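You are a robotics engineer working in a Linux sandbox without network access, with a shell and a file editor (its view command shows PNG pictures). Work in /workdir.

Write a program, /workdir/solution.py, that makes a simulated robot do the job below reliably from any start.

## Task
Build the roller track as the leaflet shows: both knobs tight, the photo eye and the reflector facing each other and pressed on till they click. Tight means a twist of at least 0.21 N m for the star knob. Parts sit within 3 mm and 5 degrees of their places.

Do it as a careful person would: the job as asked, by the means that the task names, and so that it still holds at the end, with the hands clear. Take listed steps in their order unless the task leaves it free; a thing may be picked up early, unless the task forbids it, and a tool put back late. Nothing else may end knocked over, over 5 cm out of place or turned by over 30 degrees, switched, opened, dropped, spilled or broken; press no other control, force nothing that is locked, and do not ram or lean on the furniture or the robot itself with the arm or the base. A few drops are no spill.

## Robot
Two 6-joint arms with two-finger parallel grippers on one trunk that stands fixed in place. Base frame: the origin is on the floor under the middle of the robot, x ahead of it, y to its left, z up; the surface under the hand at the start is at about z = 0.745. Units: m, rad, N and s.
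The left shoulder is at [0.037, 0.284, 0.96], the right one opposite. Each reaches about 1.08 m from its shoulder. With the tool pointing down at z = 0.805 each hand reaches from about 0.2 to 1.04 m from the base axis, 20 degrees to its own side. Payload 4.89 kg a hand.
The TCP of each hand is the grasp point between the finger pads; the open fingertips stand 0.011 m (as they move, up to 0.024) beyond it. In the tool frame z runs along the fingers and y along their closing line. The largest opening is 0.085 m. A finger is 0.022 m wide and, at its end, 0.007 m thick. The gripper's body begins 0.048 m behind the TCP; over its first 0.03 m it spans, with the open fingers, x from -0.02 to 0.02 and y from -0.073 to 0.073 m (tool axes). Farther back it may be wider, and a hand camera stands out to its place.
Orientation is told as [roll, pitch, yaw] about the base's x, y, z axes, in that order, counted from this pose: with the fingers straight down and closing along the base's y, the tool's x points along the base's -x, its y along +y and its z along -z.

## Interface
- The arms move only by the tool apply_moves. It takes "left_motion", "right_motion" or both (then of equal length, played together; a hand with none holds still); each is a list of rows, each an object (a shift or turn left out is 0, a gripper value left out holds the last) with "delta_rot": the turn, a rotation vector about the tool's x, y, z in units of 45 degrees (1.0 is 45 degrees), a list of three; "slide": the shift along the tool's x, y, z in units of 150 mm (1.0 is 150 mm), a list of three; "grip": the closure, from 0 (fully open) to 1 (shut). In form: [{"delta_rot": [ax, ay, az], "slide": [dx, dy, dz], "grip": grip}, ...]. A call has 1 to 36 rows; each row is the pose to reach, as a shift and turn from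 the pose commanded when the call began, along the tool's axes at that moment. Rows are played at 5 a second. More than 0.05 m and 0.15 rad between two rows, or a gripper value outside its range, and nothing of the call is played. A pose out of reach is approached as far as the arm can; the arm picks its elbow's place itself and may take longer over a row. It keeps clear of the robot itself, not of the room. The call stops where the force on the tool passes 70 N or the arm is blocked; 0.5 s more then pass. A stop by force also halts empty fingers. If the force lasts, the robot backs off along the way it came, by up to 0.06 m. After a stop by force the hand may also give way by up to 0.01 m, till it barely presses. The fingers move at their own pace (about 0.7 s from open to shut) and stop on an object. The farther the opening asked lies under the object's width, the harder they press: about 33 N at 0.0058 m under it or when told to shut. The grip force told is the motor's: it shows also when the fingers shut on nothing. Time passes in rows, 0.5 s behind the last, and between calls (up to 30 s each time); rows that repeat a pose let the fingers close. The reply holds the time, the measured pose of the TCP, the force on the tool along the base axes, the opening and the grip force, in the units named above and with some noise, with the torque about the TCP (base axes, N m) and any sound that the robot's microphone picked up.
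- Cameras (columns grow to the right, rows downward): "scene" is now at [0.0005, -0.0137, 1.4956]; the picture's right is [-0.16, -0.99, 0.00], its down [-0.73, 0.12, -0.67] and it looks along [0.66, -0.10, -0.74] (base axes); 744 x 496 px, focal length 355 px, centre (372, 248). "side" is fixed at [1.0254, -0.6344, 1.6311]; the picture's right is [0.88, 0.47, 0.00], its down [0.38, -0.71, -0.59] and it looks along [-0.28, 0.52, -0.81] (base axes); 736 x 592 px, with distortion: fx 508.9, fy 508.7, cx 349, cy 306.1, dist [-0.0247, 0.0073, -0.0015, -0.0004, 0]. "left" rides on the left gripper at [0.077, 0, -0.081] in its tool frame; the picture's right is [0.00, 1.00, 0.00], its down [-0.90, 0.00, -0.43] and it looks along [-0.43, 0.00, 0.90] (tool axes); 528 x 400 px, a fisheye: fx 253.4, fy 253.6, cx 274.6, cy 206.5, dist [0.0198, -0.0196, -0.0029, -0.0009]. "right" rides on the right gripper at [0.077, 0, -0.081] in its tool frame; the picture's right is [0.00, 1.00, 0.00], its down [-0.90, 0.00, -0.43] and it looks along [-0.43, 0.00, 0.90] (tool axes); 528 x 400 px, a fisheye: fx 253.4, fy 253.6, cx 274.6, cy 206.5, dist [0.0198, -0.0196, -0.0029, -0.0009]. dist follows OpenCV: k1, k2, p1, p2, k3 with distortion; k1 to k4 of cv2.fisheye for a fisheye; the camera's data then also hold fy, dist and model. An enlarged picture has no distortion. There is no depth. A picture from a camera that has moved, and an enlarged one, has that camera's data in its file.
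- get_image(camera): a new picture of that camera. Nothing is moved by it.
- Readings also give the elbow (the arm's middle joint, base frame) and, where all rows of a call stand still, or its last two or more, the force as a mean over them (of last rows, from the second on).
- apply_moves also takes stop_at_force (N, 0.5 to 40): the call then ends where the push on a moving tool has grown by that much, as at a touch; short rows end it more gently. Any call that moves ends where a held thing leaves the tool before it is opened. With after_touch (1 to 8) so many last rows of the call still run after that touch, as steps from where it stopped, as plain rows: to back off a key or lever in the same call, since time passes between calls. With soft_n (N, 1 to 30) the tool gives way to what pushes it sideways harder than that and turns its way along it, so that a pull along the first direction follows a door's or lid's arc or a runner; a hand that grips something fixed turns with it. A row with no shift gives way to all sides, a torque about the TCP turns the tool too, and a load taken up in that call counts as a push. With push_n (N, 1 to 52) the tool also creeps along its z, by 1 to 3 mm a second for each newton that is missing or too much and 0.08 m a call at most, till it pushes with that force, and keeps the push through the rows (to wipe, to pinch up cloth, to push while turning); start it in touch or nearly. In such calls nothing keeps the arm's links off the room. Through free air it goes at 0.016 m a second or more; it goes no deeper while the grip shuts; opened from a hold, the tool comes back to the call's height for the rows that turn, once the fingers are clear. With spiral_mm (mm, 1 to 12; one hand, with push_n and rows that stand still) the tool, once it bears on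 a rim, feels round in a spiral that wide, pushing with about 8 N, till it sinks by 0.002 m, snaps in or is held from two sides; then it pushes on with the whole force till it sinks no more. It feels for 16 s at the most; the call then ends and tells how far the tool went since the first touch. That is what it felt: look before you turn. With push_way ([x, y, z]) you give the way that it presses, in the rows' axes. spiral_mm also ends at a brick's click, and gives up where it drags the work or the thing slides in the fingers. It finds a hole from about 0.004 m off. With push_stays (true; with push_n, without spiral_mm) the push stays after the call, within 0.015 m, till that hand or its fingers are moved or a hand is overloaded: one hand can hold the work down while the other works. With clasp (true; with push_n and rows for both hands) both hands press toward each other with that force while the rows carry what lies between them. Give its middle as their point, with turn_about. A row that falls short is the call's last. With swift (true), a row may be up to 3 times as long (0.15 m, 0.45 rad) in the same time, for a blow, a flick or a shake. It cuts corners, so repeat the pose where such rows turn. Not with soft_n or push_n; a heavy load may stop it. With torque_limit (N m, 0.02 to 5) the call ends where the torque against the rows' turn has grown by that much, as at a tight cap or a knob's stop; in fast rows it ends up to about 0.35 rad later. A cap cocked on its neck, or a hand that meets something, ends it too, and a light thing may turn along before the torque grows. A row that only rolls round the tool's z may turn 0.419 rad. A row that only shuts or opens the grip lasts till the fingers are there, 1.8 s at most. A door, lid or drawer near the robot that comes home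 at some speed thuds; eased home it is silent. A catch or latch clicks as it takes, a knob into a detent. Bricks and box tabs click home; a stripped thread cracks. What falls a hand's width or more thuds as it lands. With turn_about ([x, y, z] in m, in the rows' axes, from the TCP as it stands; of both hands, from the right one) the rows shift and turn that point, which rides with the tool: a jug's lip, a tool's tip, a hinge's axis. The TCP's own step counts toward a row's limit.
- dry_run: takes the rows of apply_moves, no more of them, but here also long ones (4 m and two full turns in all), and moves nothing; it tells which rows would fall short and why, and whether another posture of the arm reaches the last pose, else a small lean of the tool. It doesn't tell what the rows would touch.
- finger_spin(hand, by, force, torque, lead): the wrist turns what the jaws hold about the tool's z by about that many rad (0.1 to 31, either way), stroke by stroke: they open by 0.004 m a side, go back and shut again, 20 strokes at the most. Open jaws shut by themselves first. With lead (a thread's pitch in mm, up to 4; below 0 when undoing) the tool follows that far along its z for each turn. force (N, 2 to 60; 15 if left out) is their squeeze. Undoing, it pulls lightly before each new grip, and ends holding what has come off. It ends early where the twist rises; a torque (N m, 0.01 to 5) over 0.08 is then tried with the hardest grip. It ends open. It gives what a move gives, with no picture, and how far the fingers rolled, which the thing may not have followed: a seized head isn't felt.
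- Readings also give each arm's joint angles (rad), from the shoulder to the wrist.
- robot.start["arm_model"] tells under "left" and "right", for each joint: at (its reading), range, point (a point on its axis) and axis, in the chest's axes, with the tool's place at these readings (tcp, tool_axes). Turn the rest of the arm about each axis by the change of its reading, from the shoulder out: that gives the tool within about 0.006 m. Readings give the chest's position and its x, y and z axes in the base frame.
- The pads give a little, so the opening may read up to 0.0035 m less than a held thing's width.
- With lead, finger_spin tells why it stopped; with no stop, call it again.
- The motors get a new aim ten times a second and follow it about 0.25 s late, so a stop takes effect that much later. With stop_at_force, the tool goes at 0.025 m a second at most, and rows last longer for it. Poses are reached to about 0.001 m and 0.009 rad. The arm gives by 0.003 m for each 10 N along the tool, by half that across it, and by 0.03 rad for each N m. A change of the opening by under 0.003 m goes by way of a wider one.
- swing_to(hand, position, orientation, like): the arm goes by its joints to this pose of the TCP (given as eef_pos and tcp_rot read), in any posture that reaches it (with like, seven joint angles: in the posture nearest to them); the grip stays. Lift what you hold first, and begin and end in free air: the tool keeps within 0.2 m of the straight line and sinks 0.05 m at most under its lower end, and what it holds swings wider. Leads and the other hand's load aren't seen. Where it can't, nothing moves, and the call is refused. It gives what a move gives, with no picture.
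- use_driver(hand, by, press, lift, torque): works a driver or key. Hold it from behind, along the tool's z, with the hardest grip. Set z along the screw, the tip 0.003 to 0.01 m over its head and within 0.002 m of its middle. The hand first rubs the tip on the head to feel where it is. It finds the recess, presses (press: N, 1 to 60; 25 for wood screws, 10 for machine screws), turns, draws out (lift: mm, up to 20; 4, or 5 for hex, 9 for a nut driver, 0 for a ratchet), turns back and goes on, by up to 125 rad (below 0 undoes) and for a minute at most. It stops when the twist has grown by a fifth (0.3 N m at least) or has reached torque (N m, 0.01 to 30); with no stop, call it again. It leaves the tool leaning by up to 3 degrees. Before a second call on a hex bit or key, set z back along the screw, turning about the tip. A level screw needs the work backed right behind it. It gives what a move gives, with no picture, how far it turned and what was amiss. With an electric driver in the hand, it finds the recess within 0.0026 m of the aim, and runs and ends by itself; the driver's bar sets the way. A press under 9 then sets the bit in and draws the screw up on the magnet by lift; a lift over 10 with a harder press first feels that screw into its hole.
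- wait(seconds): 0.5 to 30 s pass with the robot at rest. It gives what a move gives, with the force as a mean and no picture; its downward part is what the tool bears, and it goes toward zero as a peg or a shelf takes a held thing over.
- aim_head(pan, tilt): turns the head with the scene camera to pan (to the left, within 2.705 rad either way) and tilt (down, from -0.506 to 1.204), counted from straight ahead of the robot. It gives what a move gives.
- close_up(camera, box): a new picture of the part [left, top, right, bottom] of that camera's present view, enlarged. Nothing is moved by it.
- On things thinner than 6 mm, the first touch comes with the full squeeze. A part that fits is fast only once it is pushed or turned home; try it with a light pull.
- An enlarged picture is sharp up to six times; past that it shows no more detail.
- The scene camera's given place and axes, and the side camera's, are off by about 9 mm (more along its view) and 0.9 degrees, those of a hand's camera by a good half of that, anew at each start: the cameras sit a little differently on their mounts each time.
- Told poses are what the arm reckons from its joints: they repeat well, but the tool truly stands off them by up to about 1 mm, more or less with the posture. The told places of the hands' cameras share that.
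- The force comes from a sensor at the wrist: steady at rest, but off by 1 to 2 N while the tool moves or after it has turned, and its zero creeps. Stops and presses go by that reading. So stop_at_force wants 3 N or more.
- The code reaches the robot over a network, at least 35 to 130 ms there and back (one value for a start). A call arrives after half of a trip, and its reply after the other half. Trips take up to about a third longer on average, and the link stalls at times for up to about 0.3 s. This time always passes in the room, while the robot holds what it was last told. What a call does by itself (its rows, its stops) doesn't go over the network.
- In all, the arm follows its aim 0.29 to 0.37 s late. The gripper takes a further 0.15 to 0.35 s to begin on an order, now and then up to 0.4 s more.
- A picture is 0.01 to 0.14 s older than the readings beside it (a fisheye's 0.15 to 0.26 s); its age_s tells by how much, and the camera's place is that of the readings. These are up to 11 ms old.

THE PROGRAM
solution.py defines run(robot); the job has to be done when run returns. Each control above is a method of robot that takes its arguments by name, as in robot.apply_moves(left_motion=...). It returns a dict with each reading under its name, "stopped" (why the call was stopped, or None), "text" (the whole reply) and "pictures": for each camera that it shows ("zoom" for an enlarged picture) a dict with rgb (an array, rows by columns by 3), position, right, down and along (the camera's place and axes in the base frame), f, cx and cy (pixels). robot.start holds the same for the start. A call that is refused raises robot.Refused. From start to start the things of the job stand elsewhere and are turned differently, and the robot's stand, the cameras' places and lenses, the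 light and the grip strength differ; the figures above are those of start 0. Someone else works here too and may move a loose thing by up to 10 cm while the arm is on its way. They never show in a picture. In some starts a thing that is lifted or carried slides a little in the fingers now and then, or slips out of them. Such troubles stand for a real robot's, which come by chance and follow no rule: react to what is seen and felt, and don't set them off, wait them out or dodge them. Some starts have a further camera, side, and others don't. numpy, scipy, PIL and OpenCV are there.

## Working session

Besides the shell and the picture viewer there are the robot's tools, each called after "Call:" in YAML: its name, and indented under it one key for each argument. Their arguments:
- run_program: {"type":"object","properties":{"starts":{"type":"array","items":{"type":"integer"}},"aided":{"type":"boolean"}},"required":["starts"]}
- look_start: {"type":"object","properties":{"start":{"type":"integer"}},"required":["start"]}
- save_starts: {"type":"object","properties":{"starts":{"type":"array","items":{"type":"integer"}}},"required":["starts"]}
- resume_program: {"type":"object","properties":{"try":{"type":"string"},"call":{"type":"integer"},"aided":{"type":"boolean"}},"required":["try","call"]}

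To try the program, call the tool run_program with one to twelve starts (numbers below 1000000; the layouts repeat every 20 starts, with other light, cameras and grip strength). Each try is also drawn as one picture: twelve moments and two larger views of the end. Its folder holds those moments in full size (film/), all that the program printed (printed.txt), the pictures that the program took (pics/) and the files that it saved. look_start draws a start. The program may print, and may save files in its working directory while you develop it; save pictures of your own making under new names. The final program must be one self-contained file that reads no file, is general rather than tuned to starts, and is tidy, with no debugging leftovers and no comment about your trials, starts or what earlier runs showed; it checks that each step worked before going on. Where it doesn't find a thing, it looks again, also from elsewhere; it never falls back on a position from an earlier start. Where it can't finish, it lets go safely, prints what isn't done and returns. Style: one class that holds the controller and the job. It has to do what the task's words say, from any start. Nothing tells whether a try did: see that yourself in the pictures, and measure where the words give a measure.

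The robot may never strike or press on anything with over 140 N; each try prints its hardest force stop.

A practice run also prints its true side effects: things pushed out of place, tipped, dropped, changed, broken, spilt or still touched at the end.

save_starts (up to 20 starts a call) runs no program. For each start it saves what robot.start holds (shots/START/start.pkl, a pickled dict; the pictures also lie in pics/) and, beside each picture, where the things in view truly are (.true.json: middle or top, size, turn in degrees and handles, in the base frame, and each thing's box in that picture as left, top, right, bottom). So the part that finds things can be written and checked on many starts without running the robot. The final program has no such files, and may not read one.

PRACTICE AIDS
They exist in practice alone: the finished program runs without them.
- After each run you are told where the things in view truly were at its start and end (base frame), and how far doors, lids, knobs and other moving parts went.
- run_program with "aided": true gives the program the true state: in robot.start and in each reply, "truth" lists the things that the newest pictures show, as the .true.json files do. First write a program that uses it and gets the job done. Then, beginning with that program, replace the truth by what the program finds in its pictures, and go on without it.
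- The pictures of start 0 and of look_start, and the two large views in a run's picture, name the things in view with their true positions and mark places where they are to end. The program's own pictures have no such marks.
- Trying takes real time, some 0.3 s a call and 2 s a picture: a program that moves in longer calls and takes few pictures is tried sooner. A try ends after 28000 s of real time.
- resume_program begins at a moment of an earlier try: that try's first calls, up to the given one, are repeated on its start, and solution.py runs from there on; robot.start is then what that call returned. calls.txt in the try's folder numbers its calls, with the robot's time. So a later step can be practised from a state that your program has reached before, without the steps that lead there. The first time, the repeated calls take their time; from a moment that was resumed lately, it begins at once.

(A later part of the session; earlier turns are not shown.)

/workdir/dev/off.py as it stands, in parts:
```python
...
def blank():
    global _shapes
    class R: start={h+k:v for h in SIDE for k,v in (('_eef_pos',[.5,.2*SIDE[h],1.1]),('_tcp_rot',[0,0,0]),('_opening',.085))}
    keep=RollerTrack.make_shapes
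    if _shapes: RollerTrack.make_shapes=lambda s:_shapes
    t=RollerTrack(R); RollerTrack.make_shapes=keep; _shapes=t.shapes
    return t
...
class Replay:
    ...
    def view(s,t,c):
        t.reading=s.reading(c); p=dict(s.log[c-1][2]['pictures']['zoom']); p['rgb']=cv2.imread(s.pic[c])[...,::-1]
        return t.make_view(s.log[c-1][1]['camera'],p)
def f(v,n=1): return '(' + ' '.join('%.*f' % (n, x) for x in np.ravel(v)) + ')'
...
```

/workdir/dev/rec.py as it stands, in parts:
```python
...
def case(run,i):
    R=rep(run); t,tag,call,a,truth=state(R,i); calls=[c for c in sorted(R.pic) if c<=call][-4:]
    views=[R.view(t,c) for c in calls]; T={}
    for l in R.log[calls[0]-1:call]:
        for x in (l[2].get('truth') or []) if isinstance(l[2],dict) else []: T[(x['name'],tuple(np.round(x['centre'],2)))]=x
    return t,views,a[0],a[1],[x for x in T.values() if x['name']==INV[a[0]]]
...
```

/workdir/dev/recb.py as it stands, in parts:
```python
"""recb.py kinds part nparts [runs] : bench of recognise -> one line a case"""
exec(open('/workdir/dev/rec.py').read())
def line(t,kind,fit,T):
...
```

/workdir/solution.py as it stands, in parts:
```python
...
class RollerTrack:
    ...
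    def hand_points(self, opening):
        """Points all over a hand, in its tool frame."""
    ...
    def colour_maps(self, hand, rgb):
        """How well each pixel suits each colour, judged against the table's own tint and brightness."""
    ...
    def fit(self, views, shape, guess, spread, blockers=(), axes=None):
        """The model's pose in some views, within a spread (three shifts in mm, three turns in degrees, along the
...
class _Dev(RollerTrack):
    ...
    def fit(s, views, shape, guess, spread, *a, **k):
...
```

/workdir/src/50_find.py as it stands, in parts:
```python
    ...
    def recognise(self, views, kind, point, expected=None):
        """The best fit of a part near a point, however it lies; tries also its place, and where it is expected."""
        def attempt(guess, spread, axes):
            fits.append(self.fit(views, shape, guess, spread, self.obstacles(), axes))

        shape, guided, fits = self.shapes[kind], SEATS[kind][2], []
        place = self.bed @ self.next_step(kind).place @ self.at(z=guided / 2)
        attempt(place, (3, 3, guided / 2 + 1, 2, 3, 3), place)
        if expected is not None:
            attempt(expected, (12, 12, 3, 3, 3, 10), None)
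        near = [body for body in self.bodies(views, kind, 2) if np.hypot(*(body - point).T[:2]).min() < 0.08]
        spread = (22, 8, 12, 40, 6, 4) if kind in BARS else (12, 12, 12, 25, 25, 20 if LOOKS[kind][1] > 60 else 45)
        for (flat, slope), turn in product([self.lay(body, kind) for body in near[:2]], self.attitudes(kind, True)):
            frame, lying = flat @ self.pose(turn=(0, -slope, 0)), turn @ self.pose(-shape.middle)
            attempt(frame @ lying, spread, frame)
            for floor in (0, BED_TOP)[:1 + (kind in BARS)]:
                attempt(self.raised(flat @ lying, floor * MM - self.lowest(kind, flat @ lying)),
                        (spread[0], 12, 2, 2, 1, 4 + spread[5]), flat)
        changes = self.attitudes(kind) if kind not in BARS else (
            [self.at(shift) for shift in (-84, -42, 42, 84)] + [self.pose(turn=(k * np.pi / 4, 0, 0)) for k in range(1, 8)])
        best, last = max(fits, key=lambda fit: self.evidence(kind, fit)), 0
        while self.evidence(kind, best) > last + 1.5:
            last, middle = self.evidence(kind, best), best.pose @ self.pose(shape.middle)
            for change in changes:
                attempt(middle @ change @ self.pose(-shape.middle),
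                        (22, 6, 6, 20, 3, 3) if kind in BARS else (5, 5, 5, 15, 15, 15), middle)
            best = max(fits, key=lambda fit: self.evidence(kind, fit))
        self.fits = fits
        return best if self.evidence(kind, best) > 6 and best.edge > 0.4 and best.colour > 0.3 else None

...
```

```bash
cd /workdir && python3 - <<'E'
def sub(p,a,b,n=1):
    s=open(p).read(); assert s.count(a)==n,(p,a,s.count(a)); open(p,'w').write(s.replace(a,b))
sub('src/50_find.py','        self.fits = fits\n','')
sub('dev/rec.py',"    views=[R.view(t,c) for c in calls]; T={}\n","    views=[R.view(t,c) for c in calls]; T={}; t.fits=[]; t.fit=lambda *a,**k:(t.fits.append(RollerTrack.fit(t,*a,**k)),t.fits[-1])[1]\n")
E
python3 dev/build.py final; awk 'length>120{print FILENAME":"FNR": "length": "$0}' src/*.py; python3 -m pyflakes solution.py 2>&1 | head
cat > /tmp/v6.py <<'E'
exec(open('/workdir/dev/off.py').read())
t=blank(); print(len(t.hand_points(.04)))
for d in sorted(glob.glob('/workdir/runs/0[12]*')):
    if not os.path.basename(d)[:3] in ('013','016','017','019','020'): continue
    fs=sorted(glob.glob(d+'/pics/*_zoom.png'),key=lambda f:int(f.split('/')[-1].split('_')[0])); t.table_tint={}; out=[]
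    for h,k in (('right',0),('left',4)):
        t.colour_maps(h,cv2.imread(fs[k])[...,::-1].astype(np.float32)); a=t.table_tint[h].copy()
        for j in (1,2,3): t.colour_maps(h,cv2.imread(fs[k+j])[...,::-1].astype(np.float32))
        out.append('%.2f,%.2f>%.2f,%.2f'%(*a,*t.table_tint[h]))
    print(d[-2:],*out,end=' | ')
E
OMP_NUM_THREADS=1 python3 /tmp/v6.py
```

```text
1381 lines
src/20_geometry.py:141: 122:             "eye": self.shape([self.block(10.8, 10.8, (0, 30), "orange"), self.rod(0, (0, 17.3), ((11, 8.2), (16, 8.2)))],
src/20_geometry.py:184: 135:                     (7.5, ((gap + 6, tip - 4), (gap + 10.5, tip - 4), (gap + 13, tip - 9), (gap + 13, tip - 40), (gap + 6, tip - 40))),
src/30_arm.py:66: 123:                 self.aim[hand] = self.pose(run * share) @ start if "as much as was asked" in self.reading["text"] else tool
src/40_vision.py:121: 121:         profile = cv2.remap(seen.view.tone, grid[..., 0], grid[..., 1], cv2.INTER_CUBIC, borderMode=cv2.BORDER_REPLICATE)
src/40_vision.py:142: 124:             shares += [view.colours[colour][cells(view, seen.skin[seen.colours == colour])] for colour in set(seen.colours)]
src/50_find.py:57: 125:         for blob in self.blobs(cv2.dilate((self.table & (seen > 0.5) & (share < 0.3)).astype(np.uint8), np.ones((3, 3))), 7):
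src/50_find.py:64: 125:         cells = np.rint((points[..., :2] - self.grid[0, 0]) / CELL).astype(int).clip(0, np.array(self.table.shape[::-1]) - 1)
src/50_find.py:85: 126:             best[np.all(np.abs((self.grid - self.grid[peak]) @ pose[:2, :2]) < (0.8 * length * MM, width * MM), axis=-1)] = -1
src/50_find.py:131: 128:             if not self.reaches(self.hand, goal) or self.clearance(self.carry(goal, self.hand_points(0.085)), self.room) < 0.02:
src/50_find.py:200: 124:             [self.at(shift) for shift in (-84, -42, 42, 84)] + [self.pose(turn=(k * np.pi / 4, 0, 0)) for k in range(1, 8)])
src/60_job.py:28: 127:         poses = [self.at(middle, yaw=np.radians(turn + flip)) @ self.grasp(width, shift, height + 11 * abs(np.sin(lean)), lean)
src/60_job.py:42: 125:             costs += 0.6 * (failed == hand) * np.exp(-np.abs((tools - tool)[:, :3] / (0.3, 0.3, 0.3, 0.01)).max(axis=(1, 2)))
src/60_job.py:46: 122:         """The best choice of part, hand, grasp and turn at its place; it leads onward unless the part must move first."""
src/60_job.py:109: 125:         spots = spots[self.hindrance(self.hand, spots @ grasp, self.held.width + 0.01, self.obstacles(), TABLE - 0.01) < 0.1]
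src/60_job.py:131: 128:             fit = self.identify([self.look(FAR_BOX if kind in BARS else CLOSE_BOX)], kind, expected, 9, self.obstacles([thing]))
src/60_job.py:313: 130:         fit = self.fit([view], shape, goal, (4, 4, 5 if step.kind in BARS and left > 3 else 0.3, 1, 2, 3), self.obstacles(), goal)
src/60_job.py:324: 127:         fast = {"knob": self.tighten, "eye": self.press_on, "reflector": self.press_on}.get(step.kind, lambda left: True)(left)
python3.13: No module named pyflakes
1383
21 -0.22,0.14>-0.22,0.13 -0.19,0.11>-0.19,0.11 | 22 -0.20,0.09>-0.21,0.10 -0.29,0.13>-0.28,0.13 | 24 -0.17,0.05>-0.17,0.05 -0.22,0.08>-0.21,0.07 | 25 -0.26,0.14>-0.26,0.15 -0.23,0.14>-0.23,0.14 | 27 -0.29,0.15>-0.29,0.16 -0.29,0.15>-0.29,0.15 | 28 -0.22,0.11>-0.22,0.10 -0.25,0.15>-0.24,0.14 | 30 -0.25,0.18>-0.25,0.18 -0.25,0.16>-0.24,0.15 | 31 -0.20,0.10>-0.20,0.09 -0.28,0.15>-0.25,0.13 | 32 -0.24,0.11>-0.24,0.11 -0.21,0.13>-0.21,0.12 | 34 -0.16,0.14>-0.17,0.14 -0.23,0.18>-0.22,0.17 | 47 -0.24,0.12>-0.24,0.12 -0.20,0.12>-0.19,0.12 | 48 -0.20,0.05>-0.19,0.04 -0.22,0.07>-0.21,0.06 | 52 -0.19,0.08>-0.19,0.08 -0.18,0.09>-0.18,0.08 | 55 -0.18,0.06>-0.18,0.05 -0.21,0.08>-0.19,0.06 | 56 -0.14,0.04>-0.14,0.03 -0.15,0.05>-0.14,0.05 | 58 -0.28,0.14>-0.28,0.14 -0.23,0.13>-0.23,0.13 | 60 -0.20,0.11>-0.19,0.11 -0.15,0.10>-0.15,0.10 | 61 -0.17,0.04>-0.17,0.04 -0.18,0.04>-0.17,0.04 | 62 -0.23,0.14>-0.23,0.13 -0.20,0.13>-0.20,0.13 | 63 -0.27,0.08>-0.26,0.08 -0.22,0.07>-0.21,0.07 | 64 -0.29,0.17>-0.29,0.17 -0.28,0.16>-0.27,0.16 | 65 -0.22,0.16>-0.22,0.16 -0.23,0.17>-0.22,0.17 | 66 -0.17,0.08>-0.16,0.07 -0.19,0.08>-0.18,0.07 | 67 -0.18,0.07>-0.19,0.08 -0.23,0.10>-0.22,0.09 | 68 -0.21,0.09>-0.20,0.09 -0.25,0.12>-0.24,0.12 | 69 -0.14,0.07>-0.14,0.07 -0.15,0.03>-0.15,0.03 | 70 -0.22,0.06>-0.21,0.05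 -0.28,0.10>-0.23,0.07 | 71 -0.18,0.09>-0.18,0.08 -0.24,0.09>-0.23,0.09 | 73 -0.20,0.13>-0.20,0.13 -0.21,0.12>-0.20,0.11 | 74 -0.26,0.13>-0.26,0.13 -0.24,0.18>-0.24,0.18 | 76 -0.25,0.10>-0.24,0.09 -0.27,0.11>-0.26,0.10 | 79 -0.27,0.11>-0.26,0.11 -0.23,0.11>-0.22,0.11 | 80 -0.27,0.14>-0.26,0.14 -0.26,0.10>-0.25,0.10 | 81 -0.21,0.13>-0.21,0.13 -0.16,0.07>-0.15,0.07 | 82 -0.24,0.12>-0.24,0.12 -0.26,0.16>-0.25,0.15 | 83 -0.28,0.18>-0.28,0.18 -0.27,0.17>-0.27,0.16 | 84 -0.16,0.07>-0.17,0.08 -0.15,0.11>-0.15,0.11 | 85 -0.21,0.10>-0.21,0.11 -0.21,0.11>-0.20,0.11 | 86 -0.27,0.13>-0.26,0.14 -0.25,0.14>-0.25,0.14 | 87 -0.21,0.08>-0.20,0.08 -0.24,0.10>-0.23,0.10 | 88 -0.22,0.12>-0.21,0.12 -0.22,0.14>-0.22,0.14 | 89 -0.20,0.11>-0.20,0.11 -0.22,0.12>-0.22,0.12 | 90 -0.35,0.20>-0.35,0.20 -0.29,0.22>-0.28,0.21 | 91 -0.22,0.12>-0.21,0.11 -0.25,0.11>-0.24,0.11 | 
```

```bash
cd /workdir; ls; wc -l src/*.py solution.py; awk 'length>120 {print FILENAME": "FNR": "length}' src/*.py
```

```text
dev
pics
runs
shots
solution.py
src
start0
    78 src/10_head.py
   209 src/20_geometry.py
   154 src/30_arm.py
   206 src/40_vision.py
   325 src/50_find.py
   408 src/60_job.py
  1380 solution.py
  2760 total
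src/20_geometry.py: 141: 122
src/20_geometry.py: 184: 135
src/30_arm.py: 66: 123
src/40_vision.py: 121: 121
src/40_vision.py: 142: 124
src/50_find.py: 57: 125
src/50_find.py: 64: 125
src/50_find.py: 85: 126
src/50_find.py: 131: 128
src/50_find.py: 200: 124
src/60_job.py: 28: 127
src/60_job.py: 42: 125
src/60_job.py: 46: 122
src/60_job.py: 109: 125
src/60_job.py: 131: 128
src/60_job.py: 313: 130
src/60_job.py: 324: 127
```

```bash
cd /workdir; cat src/10_head.py src/20_geometry.py src/30_arm.py
```

```text
"""Builds the roller track: side frames, rollers, end stop, guide rails, knobs, photo eye, reflector.

Everything is found with the hand cameras. Each part has a model of convex solids that is fitted to the
pictures: on the table before it is gripped, in the fingers before it is set down, and in its place after.
Poses are 4 x 4 matrices; a part's origin is the middle of its underside, or of a roller's axis.
"""
import re
from collections import Counter
from itertools import combinations, product
from types import SimpleNamespace as Record

import cv2
import numpy as np
from scipy import ndimage
from scipy.optimize import least_squares
from scipy.spatial import ConvexHull
from scipy.spatial.transform import Rotation

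MM = 0.001
TABLE = 0.745
SIDE = {"left": 1, "right": -1}
ARM_BASE = (0.06, 0.42, 0.96)
DOWN = np.diag([-1.0, 1.0, -1.0, 1.0])
CAMERA_PLACE, CAMERA_TILT = (0.077, 0.0, -0.081), 0.4445
FAR_BOX, LONG_BOX = [125, 2, 425, 260], [215, 2, 335, 365]
NEAR_BOX, CLOSE_BOX = [215, 70, 335, 350], [190, 115, 360, 295]
LOOK_DISTANCE = 0.42

# The bed's frame has x along the flow arrow; sizes in mm.
POST_X, POST_Y = 128, 46
NOTCHES = (-105, -63, -21, 21, 63, 105)
BARS = ("frame", "rail")
BED_TOP, FRAME_TOP, RAIL_TOP, STUD_TOP, POST_TOP = 18, 52, 70, 77.2, 86

# The choices for gripping each part (mm, in its frame): the ways across it (turn in degrees, width, and where the
# middle of that width lies on x), the fingertips' heights, and the shifts toward the camera's side.
# A rail is held off its middle, so that the camera sees its hole.
GRIPS = {"frame": ([(0, 16, 0)], (14, 20, 25), (0, -7, 7)),
         "rail": ([(0, 16, 0)], (5.5, 8), (42, 30, 54)),
         "roller": ([(0, 24, 0)], (-8, -5, -3), (0, -8, 8, -16, 16, -24, 24, -32, 32)),
         "stop": ([(0, 20, 0)], (30, 35), (0, -8, 8, -16, 16)),
         "knob": ([(turn, 32, 0) for turn in range(0, 180, 30)], (4.5,), (0,)),
         "eye": ([(0, 22, 0), (90, 27, 2.5)], (10, 15), (0,)),
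         "reflector": ([(0, 22, 0), (90, 25, 1.5)], (10, 15), (0,))}
# The choices for how much wider than the part the fingers open (mm, with a cost), and for the tool's lean (rad).
SPARES, LEANS, RELAY_COST = ((14, 0), (8, 0.15), (5, 0.35)), ((0,), (-0.44, -0.22, 0.22, 0.44)), 1.5
KNOB_TWIST, KNOB_PITCH = 0.3, 1.0
# How high over its seat a part is held while the camera looks, where it first meets the track, and below which
# height the track guides it (mm).
SEATS = {"frame": (82, 68, 54), "rail": (48, 34, 20), "roller": (32, 14, 3), "stop": (48, 34, 3),
         "knob": (45, 7, 8.5), "eye": (55, 16, 12), "reflector": (55, 16, 12)}
# The shifts (x and y in mm, yaw in rad) with which a part that has caught feels for its way.
NUDGES = ((0, 0, 0), (0, 1, 0), (0, -1, 0), (1, 0, 0), (-1, 0, 0), (0, 0, 0.008), (0, 0, -0.008),
          (2, 0, 0), (-2, 0, 0), (0, 2, 0), (0, -2, 0))
# A small part is tipped over by gripping it at one of these leans (rad) and setting it down at the other.
TIPPING = (-np.pi / 6, np.pi / 3)
# Where a long part passes from hand to hand, and how far the left hand then points to the right (rad).
MEETING, MEETING_YAW = (0.72, 0.0, 1.0), 0.54

# The map of the table: x and y limits and the side of a cell.
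MAP_X, MAP_Y, CELL = (0.12, 1.16), (-0.8, 0.8), 0.002
# Where the left hand looks from (the right one opposite), and the shifts (x, y, yaw) for further looks.
SURVEY = ((0.5, 0.44), (0.82, 0.44), (0.77, 0.13), (0.5, 0.12))
SURVEY_SHIFTS = ((0, 0, 0), (-0.03, 0.05, -0.2), (-0.05, -0.03, 0.2))
# A leaflet's profile behind its lower edge (mm).
LEAFLET = ((0, 0), (150, 270), (200, 270), (200, 0))
# How each thing shows on the map: its colour, and its length, width and height (mm).
LOOKS = {"bed": ("track", 300, 130, 18), "cradle": ("grey", 112, 250, 8), "frame": ("light", 280, 16, 30),
         "rail": ("green", 280, 16, 16), "roller": ("blue", 72, 24, 15), "stop": ("yellow", 73, 18, 45),
         "knob": ("black", 27, 27, 14), "eye": ("orange", 22, 22, 26), "reflector": ("pale", 22, 22, 28)}
# The other colours that may be taken for a colour.
ALIKE = {"light": ("grey",), "pale": ("light", "grey", "red"), "black": ("dark", "grey"),
         "orange": ("yellow", "red"), "yellow": ("orange",)}
# What a step may end with: a check that failed, or a sum over something that the pictures did not show.
TROUBLES = (RuntimeError, ValueError, IndexError, ArithmeticError, cv2.error)


class RollerTrack:
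    # ------------------------------------------------------------------ poses and solids

    @staticmethod
    def pose(shift=(0, 0, 0), turn=(0, 0, 0)):
        shift = np.asarray(shift, float)
        matrix = np.zeros(shift.shape[:-1] + (4, 4))
        matrix[..., :3, :3] = Rotation.from_rotvec(turn).as_matrix()
        matrix[..., :3, 3], matrix[..., 3, 3] = shift, 1
        return matrix

    def at(self, x=0, y=0, z=0, yaw=0):
        """A pose from a shift in mm and a turn about z."""
        return self.pose(np.array([x, y, z]) * MM, (0, 0, yaw))

    def level(self, pose):
        """A pose without its tilt."""
        return self.pose(pose[:3, 3], (0, 0, np.arctan2(pose[1, 0], pose[0, 0])))

    def resting(self, pose):
        """A pose set flat on the table."""
        return self.level(self.raised(pose, TABLE - pose[2, 3]))

    def lowest(self, kind, pose):
        """How high over the table a part's lowest point is."""
        return self.carry(pose, self.shapes[kind].corners)[:, 2].min() - TABLE

    @staticmethod
    def carry(pose, points):
        return points @ np.swapaxes(pose[..., :3, :3], -1, -2) + pose[..., None, :3, 3]

    @staticmethod
    def apart(one, other):
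        """The distance and the angle between two poses."""
        step = np.linalg.inv(one) @ other
        return np.linalg.norm(step[:3, 3]), Rotation.from_matrix(step[:3, :3]).magnitude()

    @staticmethod
    def solid(corners, colour=None):
        corners = np.array(corners, float) * MM
        planes = ConvexHull(corners).equations
        first = np.unique(planes.round(6) + 0.0, axis=0, return_index=True)[1]
        return Record(corners=corners, planes=planes[first], colour=colour)

    def block(self, x, y, z, colour=None):
        """A box; each side is given by its two limits, or by one number for plus and minus."""
        return self.solid(list(product(*[(-s, s) if np.isscalar(s) else s for s in (x, y, z)])), colour)

    def rod(self, axis, middle, rings, colour=None, sides=24):
        """A round solid along an axis, from its rings (place on the axis, radius)."""
        angles = np.linspace(0, 2 * np.pi, sides, endpoint=False)
        circle = np.c_[np.cos(angles), np.sin(angles)] * 1.005
        return self.solid(np.vstack([np.insert(middle + radius * circle, axis, place, axis=1)
                                     for place, radius in rings]), colour)

    def shape(self, solids, marks=(), spacing=1.5):
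        """A model: points along the solids' edges and the marks' outlines, and coloured points on the faces."""
        lines, skin, colours = [], [], []
        for solid in solids:
            on = np.abs(solid.corners @ solid.planes[:, :3].T + solid.planes[:, 3]) < 1e-7
            for i, j in combinations(range(len(solid.planes)), 2):
                ends = solid.corners[on[:, i] & on[:, j]]
                if len(ends) == 2:
                    lines.append((*ends, solid.planes[i, :3], solid.planes[j, :3]))
            for face, plane in zip(on.T, solid.planes) if solid.colour else ():
                corners = solid.corners[face]
                middle, area = corners.mean(0), np.prod(np.linalg.svd(corners - corners.mean(0))[1][:2])
                for k in range(int(np.clip(area / (3 * spacing * MM) ** 2, 1, 40))):
                    share = 0.9 * np.sqrt((k * 0.618 + 0.5) % 1)
                    skin.append([middle + share * (corners[k % len(corners)] - middle), plane[:3]])
                    colours.append(solid.colour)
        for outline in marks:
            outline = np.array(outline, float) * MM
            up = np.array([0, 0, 1.0 if outline[0, 2] else -1.0])
            lines += [(start, end, up, up) for start, end in zip(outline, np.roll(outline, 1, axis=0))]
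        edges = []
        for start, end, one, other in lines:
            length = np.linalg.norm(end - start)
            count = max(1, round(length / (spacing * MM)))
            edges += [[start + (end - start) * (k + 0.5) / count, (end - start) / length, one, other]
                      for k in range(count)]
        edges = np.array(edges)
        aside = (edges[:, 2] - edges[:, 3]) * 0.1 * MM
        flush = self.inside(solids, edges[:, 0] + aside) | self.inside(solids, edges[:, 0] - aside)
        flush &= np.abs(aside).any(axis=1)
        corners = np.vstack([solid.corners for solid in solids])
        return Record(solids=solids, edges=edges[~flush], skin=np.array(skin).reshape(-1, 2, 3),
                      colours=np.array(colours), corners=corners, middle=(corners.min(0) + corners.max(0)) / 2)

    def joined(self, parts):
        """One model from several (kind, pose)."""
        def moved(rows, pose):
            return rows @ pose[:3, :3].T + np.eye(rows.shape[1], 1) * pose[:3, 3]

        parts = [(self.shapes[kind], pose) for kind, pose in parts]
        solids = [Record(corners=self.carry(pose, solid.corners), planes=solid.planes @ np.linalg.inv(pose),
                         colour=solid.colour) for shape, pose in parts for solid in shape.solids]
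        return Record(solids=solids, middle=parts[0][0].middle,
                      edges=np.vstack([moved(shape.edges, pose) for shape, pose in parts]),
                      skin=np.vstack([moved(shape.skin, pose) for shape, pose in parts]),
                      colours=np.concatenate([shape.colours for shape, _ in parts]))

    @staticmethod
    def inside(solids, points):
        return np.any([(points @ s.planes[:, :3].T + s.planes[:, 3]).max(1) < -1e-6 for s in solids], axis=0)

    def make_shapes(self):
        def ring(x, y, z, radius):
            return [(x + radius * np.cos(a), y + radius * np.sin(a), z) for a in np.arange(16) * np.pi / 8]

        def tooth(low, high, chamfers):
            profile = [(low, 24), (high, 24), (low, 32.5), (high, 32.5),
                       (low + 1.5 * chamfers[0], 34), (high - 1.5 * chamfers[1], 34)]
            profile = [p for k, p in enumerate(profile) if k not in (2, 3) or chamfers[k - 2]]
            return self.solid([(x, y, z) for x, z in profile for y in (-8, 8)], "light")

        posts = [self.rod(2, (-POST_X, y), ((BED_TOP, 2.85), (POST_TOP - 4.5, 2.85), (POST_TOP, 1.3)))
                 for y in (-POST_Y, POST_Y)]
        studs = [self.rod(2, (POST_X, y), ((BED_TOP, 2.9), (STUD_TOP - 1, 2.9), (STUD_TOP, 2.3)))
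                 for y in (-POST_Y, POST_Y)]
        arrow = [(x, y, BED_TOP) for x, y in (
            (-23.5, 1.6), (52, 1.6), (52, 10.5), (70.5, 0), (52, -10.5), (52, -1.6), (-23.5, -1.6))]
        limits = [-140] + [n + s for n in NOTCHES for s in (-4.4, 4.4)] + [140]
        teeth = [tooth(limits[2 * k], limits[2 * k + 1], (k > 0, k < 6)) for k in range(7)]
        ledges = [self.block((x - 5, x + 5), 125, (4, 14)) for x in (-47, 47)]
        pegs = [self.block((x - 5, x + 5), (y - 2.4, y + 2.4), (14, 20))
                for x in (-47, 47) for y in np.add.outer(np.arange(-2, 3) * 52, (-7.3, 7.3)).ravel()]
        # A knob's brass ring and a reflector's hole alone tell which side is up, so they count three times.
        brass, hole = [ring(0, 0, z, 4.35) for z in (0, 16)] * 3, [ring(0, 0, 0, 3.7)] * 3
        return {
            "bed": self.shape([self.block(149.8, 64.8, (0, BED_TOP), "dark")] + posts + studs, [arrow], 3),
            "frame": self.shape([self.block(140, 8, (0, 24), "light")] + teeth,
                                [ring(x, 0, z, 3.7) for x in (-POST_X, POST_X) for z in (0, 34)], 2.5),
            "rail": self.shape([self.block(140, 8, (0, 18), "green")],
                               [ring(x, 0, z, 3.7) for x in (-POST_X, POST_X) for z in (0, 18)], 2.5),
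            "roller": self.shape([self.rod(0, (0, 0), ((-36, 12), (36, 12)), "blue"),
                                  self.rod(0, (0, 0), ((-52, 4), (52, 4)))]),
            "stop": self.shape([self.block(36.3, 8, (0, 52), "yellow"), self.block(52, 3.9, (24, 32)),
                                self.block(30, 10, (41, 51))]),
            "knob": self.shape([self.rod(2, (0, 0), ((4, 15.1), (16, 15.1)), "black"),
                                self.rod(2, (0, 0), ((0, 4.3), (4, 4.3)), sides=8)], brass, 1),
            "eye": self.shape([self.block(10.8, 10.8, (0, 30), "orange"), self.rod(0, (0, 17.3), ((11, 8.2), (16, 8.2)))],
                              [[(1.7, -4.2, 30), (9, 0, 30), (1.7, 4.2, 30)], ring(0, 0, 0, 3.7)], 1),
            "reflector": self.shape([self.block(10.9, 10.9, (0, 30), "light"),
                                     self.block((11, 14), 10, (1, 29), "red")], hole, 1),
            "cradle": self.shape([self.block(56, 125, (0, 4), "grey")] + ledges + pegs, spacing=4),
        }

    @staticmethod
    def askew(kind, up):
        """By what angle a part is off standing, given which way is up in its own frame."""
        return np.arccos(np.clip({"roller": np.hypot(up[1], up[2]), "rail": abs(up[2])}.get(kind, up[2]), -1, 1))

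    def lie(self, up):
        """The quarter turns that lay a frame's z nearest to a direction."""
        return max(self.quarters, key=lambda turn: turn[:3, 2] @ up + 1e-3 * np.trace(turn))

    def attitudes(self, kind, rough=False):
        """The quarter turns that give a part all its looks, or roughly all its outlines; a bar keeps its direction."""
        found = {}
        for turn in sorted(self.quarters, key=lambda turn: -np.trace(turn)):
            x, _, z = (abs(turn) if rough and kind != "frame" else turn)[:3, :3].T
            looks = {"roller": [abs(x)], "knob": [z], "rail": [abs(z)], "frame": [z], "stop": [abs(x), z]}
            if x[0] or kind not in BARS:
                found.setdefault(tuple(np.ravel(looks.get(kind, [x, z]))), turn)
        return list(found.values())

    def turns(self, kind):
        """The turns about its z that leave a part looking the same."""
        count = {"knob": 6, "eye": 1, "reflector": 1}.get(kind, 2)
        return [self.at(yaw=2 * np.pi * k / count) for k in range(count)]

    @staticmethod
    def fingertip(opening):
        """How far the fingertips stand beyond the TCP."""
        return np.sqrt(0.057 ** 2 - (opening / 2 - 0.0056) ** 2) - 0.0328

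    def gripper(self, opening):
        """The solids of a hand in its tool frame: body, wrist, camera, and each finger's pad, back and links."""
        gap, tip = opening / 2 / MM, self.fingertip(opening) / MM
        knuckle = 65 + gap / 5
        solids = [self.block(20, 44, (-78, -51)), self.rod(2, (0, 0), ((-240, 44), (-70, 44)), sides=8),
                  self.block((55, 100), 22, (-125, -62))]
        outlines = ((11, ((gap, tip), (gap + 7, tip), (gap + 7, tip - 37), (gap, tip - 37))),
                    (7.5, ((gap + 6, tip - 4), (gap + 10.5, tip - 4), (gap + 13, tip - 9), (gap + 13, tip - 40), (gap + 6, tip - 40))),
                    (19, ((gap - 0.5, tip - 41), (gap + 13, tip - 41), (20, -78), (5, -78))),
                    (14, ((gap + 10, tip - 36), (gap + 31, tip - 39), (knuckle, -62), (knuckle, -78), (30, -78))))
        return solids + [self.solid([(x, side * y, z) for x in (-half, half) for y, z in outline])
                         for half, outline in outlines for side in (-1, 1)]

    def hand_points(self, opening):
        """Points all over a hand, in its tool frame."""
        key, share = round(opening, 3), np.linspace(0, 1, 5)[:, None]
        if key not in self.hands:
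            points = [one + share * (other - one) for solid in self.gripper(key)
                      for one, other in combinations(solid.corners, 2)]
            self.hands[key] = np.unique(np.vstack(points).round(4), axis=0)
        return self.hands[key]

    def clearance(self, points, obstacles, limit=0.02):
        """How far each set of points stays from the obstacles (solids, pose) as it comes down from above."""
        gaps = np.full(points.shape[:-1], limit)
        for solids, pose in obstacles:
            corners = self.carry(pose, np.vstack([solid.corners for solid in solids]))
            near = np.all((points > corners.min(0) - (limit, limit, 1)) & (points < corners.max(0) + limit), axis=-1)
            for solid in solids if near.any() else ():
                planes = solid.planes @ np.linalg.inv(pose)
                planes = planes[planes[:, 2] > -0.2]
                gaps[near] = np.minimum(gaps[near], (points[near] @ planes[:, :3].T + planes[:, 3]).max(1))
        return gaps.min(-1, initial=limit)

    # ------------------------------------------------------------------ arms

    def __init__(self, robot):
        self.robot, self.reading = robot, robot.start
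        self.aim = {hand: self.tool(hand) for hand in SIDE}
        self.told_mount = self.pose(CAMERA_PLACE, (0, -CAMERA_TILT, 0)) @ self.at(yaw=np.pi / 2)
        self.mount = {hand: self.told_mount for hand in SIDE}
        self.shapes, self.hands, self.table_tint = self.make_shapes(), {}, {}
        self.grid = np.dstack(np.meshgrid(np.arange(*MAP_X, CELL), np.arange(*MAP_Y, CELL)))
        self.quarters = self.pose(np.zeros((24, 3)), Rotation.create_group("O").as_rotvec()).round()
        self.steps, self.holds = self.make_steps(), dict.fromkeys(SIDE)
        self.hand = self.table = self.bed = self.attempt = self.trail = None
        self.room, self.foreign, self.clutter, self.loose, self.failures, self.sounds = [], [], [], [], [], []
        self.surveys = 0

    @property
    def held(self):
        return self.holds.get(self.hand)

    def tool(self, hand):
        pose = self.pose(self.reading[hand + "_eef_pos"])
        pose[:3, :3] = Rotation.from_euler("xyz", self.reading[hand + "_tcp_rot"]).as_matrix()
        return pose @ DOWN

    def down(self, x, y, z, yaw):
        return self.pose((x, y, z), (0, 0, yaw)) @ DOWN

    def raised(self, pose, height):
        return self.pose((0, 0, height)) @ pose

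    @staticmethod
    def posture(hand, pose):
        """The arm's stretch, the turn of its shoulder and the roll of its wrist for a tool pose."""
        wrist = pose[:3, 3] - 0.242 * pose[:3, 2] - np.multiply(ARM_BASE, (1, SIDE[hand], 1))
        turn = np.arctan2(wrist[1], wrist[0]) + SIDE[hand] * np.arcsin(min(1, 0.134 / np.hypot(*wrist[:2])))
        across = np.array([-np.sin(turn), np.cos(turn), 0])
        out = np.cross(pose[:3, 2], across)
        out /= np.linalg.norm(out)
        link = wrist - 0.1 * out
        return np.linalg.norm(link - across * (link @ across)), turn, np.arctan2(-out @ pose[:3, 1], -out @ pose[:3, 0])

    def reaches(self, hand, pose):
        stretch, _, roll = self.posture(hand, pose)
        from_other = np.hypot(pose[0, 3] - ARM_BASE[0], pose[1, 3] + ARM_BASE[1] * SIDE[hand])
        return 0.17 < stretch < 0.808 and abs(roll) < 2.9 and from_other > 0.36

    def play(self, way, opening=None, **options):
        """Takes the working hand through a list of poses; tells whether that ran without a stop."""
        hand = self.hand
        for first in range(0, len(way), 36):
            part = np.array(way[first:first + 36])
            rows = [{"slide": (step[:3, 3] / 0.15).tolist(),
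                     "delta_rot": (Rotation.from_matrix(step[:3, :3]).as_rotvec() / (np.pi / 4)).tolist()}
                    for step in np.linalg.inv(self.aim[hand]) @ part]
            for row in rows if opening is not None else ():
                row["grip"] = float(np.clip(1 - opening / 0.085, 0, 1))
            self.reading = self.robot.apply_moves(**{hand + "_motion": rows}, **options)
            start, self.aim[hand], tool = self.aim[hand], part[-1], self.tool(hand)
            self.sounds += re.findall("snap|click|pop", str(self.reading.get("heard")))
            distance, angle = self.apart(part[-1], tool)
            stopped = self.reading["stopped"] or distance > 0.02 or angle > 0.08
            if stopped:
                run = part[-1, :3, 3] - start[:3, 3]
                share = (tool[:3, 3] - start[:3, 3]) @ run / (run @ run + 1e-12)
                self.aim[hand] = self.pose(run * share) @ start if "as much as was asked" in self.reading["text"] else tool
            if self.held:
                self.trail = tool[:2, 3]
            if self.held and self.reading[hand + "_opening"] < self.held.width - 7 * MM:
                self.holds[hand] = None
                raise RuntimeError("it slipped out of the fingers")
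            if stopped:
                return False
        return True

    def line(self, start, goal, step=0.04):
        """Poses from one to the other that start and end gently, bend round the arm's base and spare the wrist."""
        turn = sum(self.posture(self.hand, goal)[1:]) - sum(self.posture(self.hand, start)[1:])
        rest = Rotation.from_matrix((self.at(yaw=-turn) @ goal)[:3, :3] @ start[:3, :3].T).as_rotvec()
        base = complex(ARM_BASE[0], ARM_BASE[1] * SIDE[self.hand])
        ends = [complex(*pose[:2, 3]) - base for pose in (start, goal)]
        length = np.linalg.norm(goal[:3, 3] - start[:3, 3])
        count = int(np.pi / 2 * max(length / step, (abs(turn) + np.linalg.norm(rest)) / 0.14) * 1.05) + 1
        way = []
        for share in (1 - np.cos(np.arange(1, count + 1) * np.pi / count)) / 2:
            spot = base + (abs(ends[0]) + share * (abs(ends[1]) - abs(ends[0]))) * np.exp(
                1j * (np.angle(ends[0]) + share * np.angle(ends[1] / ends[0])))
            way.append(self.at(yaw=turn * share) @ self.pose(turn=rest * share) @ start)
            way[-1][:3, 3] = spot.real, spot.imag, start[2, 3] + share * (goal[2, 3] - start[2, 3])
        return way

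    def move(self, *goals, opening=None):
        """Moves through free air by way of the given poses, and makes sure that the hand has arrived."""
        hand, way = self.hand, [self.aim[self.hand]]
        for goal in goals:
            way += self.line(way[-1], goal)
        for _ in range(3):
            if not self.play(way[1:] + way[-1:] * 2, opening):
                break
            miss = self.tool(hand)[:3, 3] - goal[:3, 3]
            twist = Rotation.from_matrix(self.tool(hand)[:3, :3] @ goal[:3, :3].T).as_rotvec()
            miss, twist = miss - miss.clip(-0.6 * MM, 0.6 * MM), twist - twist.clip(-0.006, 0.006)
            self.aim[hand] = self.pose(turn=twist) @ goal
            self.aim[hand][:3, 3] = goal[:3, 3] + miss
            if np.linalg.norm(miss) < 0.7 * MM and np.linalg.norm(twist) < 0.004:
                return
            way = [self.aim[hand]] + self.line(self.aim[hand], goal)
        if self.reading["stopped"] or self.apart(self.tool(hand), goal)[0] > 3 * MM:
            raise RuntimeError("a move fell short")

    def obstacles(self, without=()):
        things = [thing for thing in self.loose if all(thing is not other for other in without)]
        found = self.room + self.clutter + [(self.shapes[thing.kind].solids, thing.pose) for thing in things]
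        return found if self.bed is None else found + [(self.track().solids, self.bed)]

    def track(self):
        return self.joined([("bed", np.eye(4))] + [(step.kind, step.place) for step in self.steps if step.done])

    def travel(self, goal, opening=None):
        """Goes up, across above everything in the way, and down to a pose."""
        points = self.hand_points(opening or self.reading[self.hand + "_opening"])[::3]
        if self.held:
            points = np.vstack([points, self.carry(self.held.pose, self.shapes[self.held.kind].edges[::2, 0])])
        start = self.aim[self.hand]
        ends, obstacles = [start, goal], self.obstacles()
        for height in np.arange(min(start[2, 3], goal[2, 3]), 1.2, 0.015):
            lifted = [self.raised(pose, max(0, height - pose[2, 3])) for pose in (start, goal)]
            ends = [new if self.reaches(self.hand, new) else old for new, old in zip(lifted, ends)]
            if height > max(start[2, 3], goal[2, 3]) - 0.015:
                swept = self.carry(np.array(ends + self.line(*ends, step=0.015)), points)
                if swept[..., 2].min() > TABLE + 0.02 and self.clearance(swept, obstacles).min() > 0.011:
                    break
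        self.move(*ends, goal, opening=opening)

    def feel(self, goal, force, step):
        """Goes straight to a pose in short steps; tells whether it got there without a touch of that force."""
        start = self.aim[self.hand]
        count = int(np.linalg.norm(goal[:3, 3] - start[:3, 3]) / step) + 1
        way = [self.pose((start[:3, 3] - goal[:3, 3]) * (1 - k / count)) @ goal for k in range(1, count + 1)]
        return self.play(way + way[-1:], stop_at_force=force)

    def grip(self, opening):
        self.play([self.aim[self.hand]] * 5, opening)

    def park(self):
        if self.hand:
            self.travel(self.down(0.4, 0.78 * SIDE[self.hand], 1.15, 0.6 * SIDE[self.hand]))
        self.hand = None

    def use(self, hand):
        """Makes a hand the working one; the other waits aside."""
        if hand != self.hand:
            self.park()
            self.hand = hand
```

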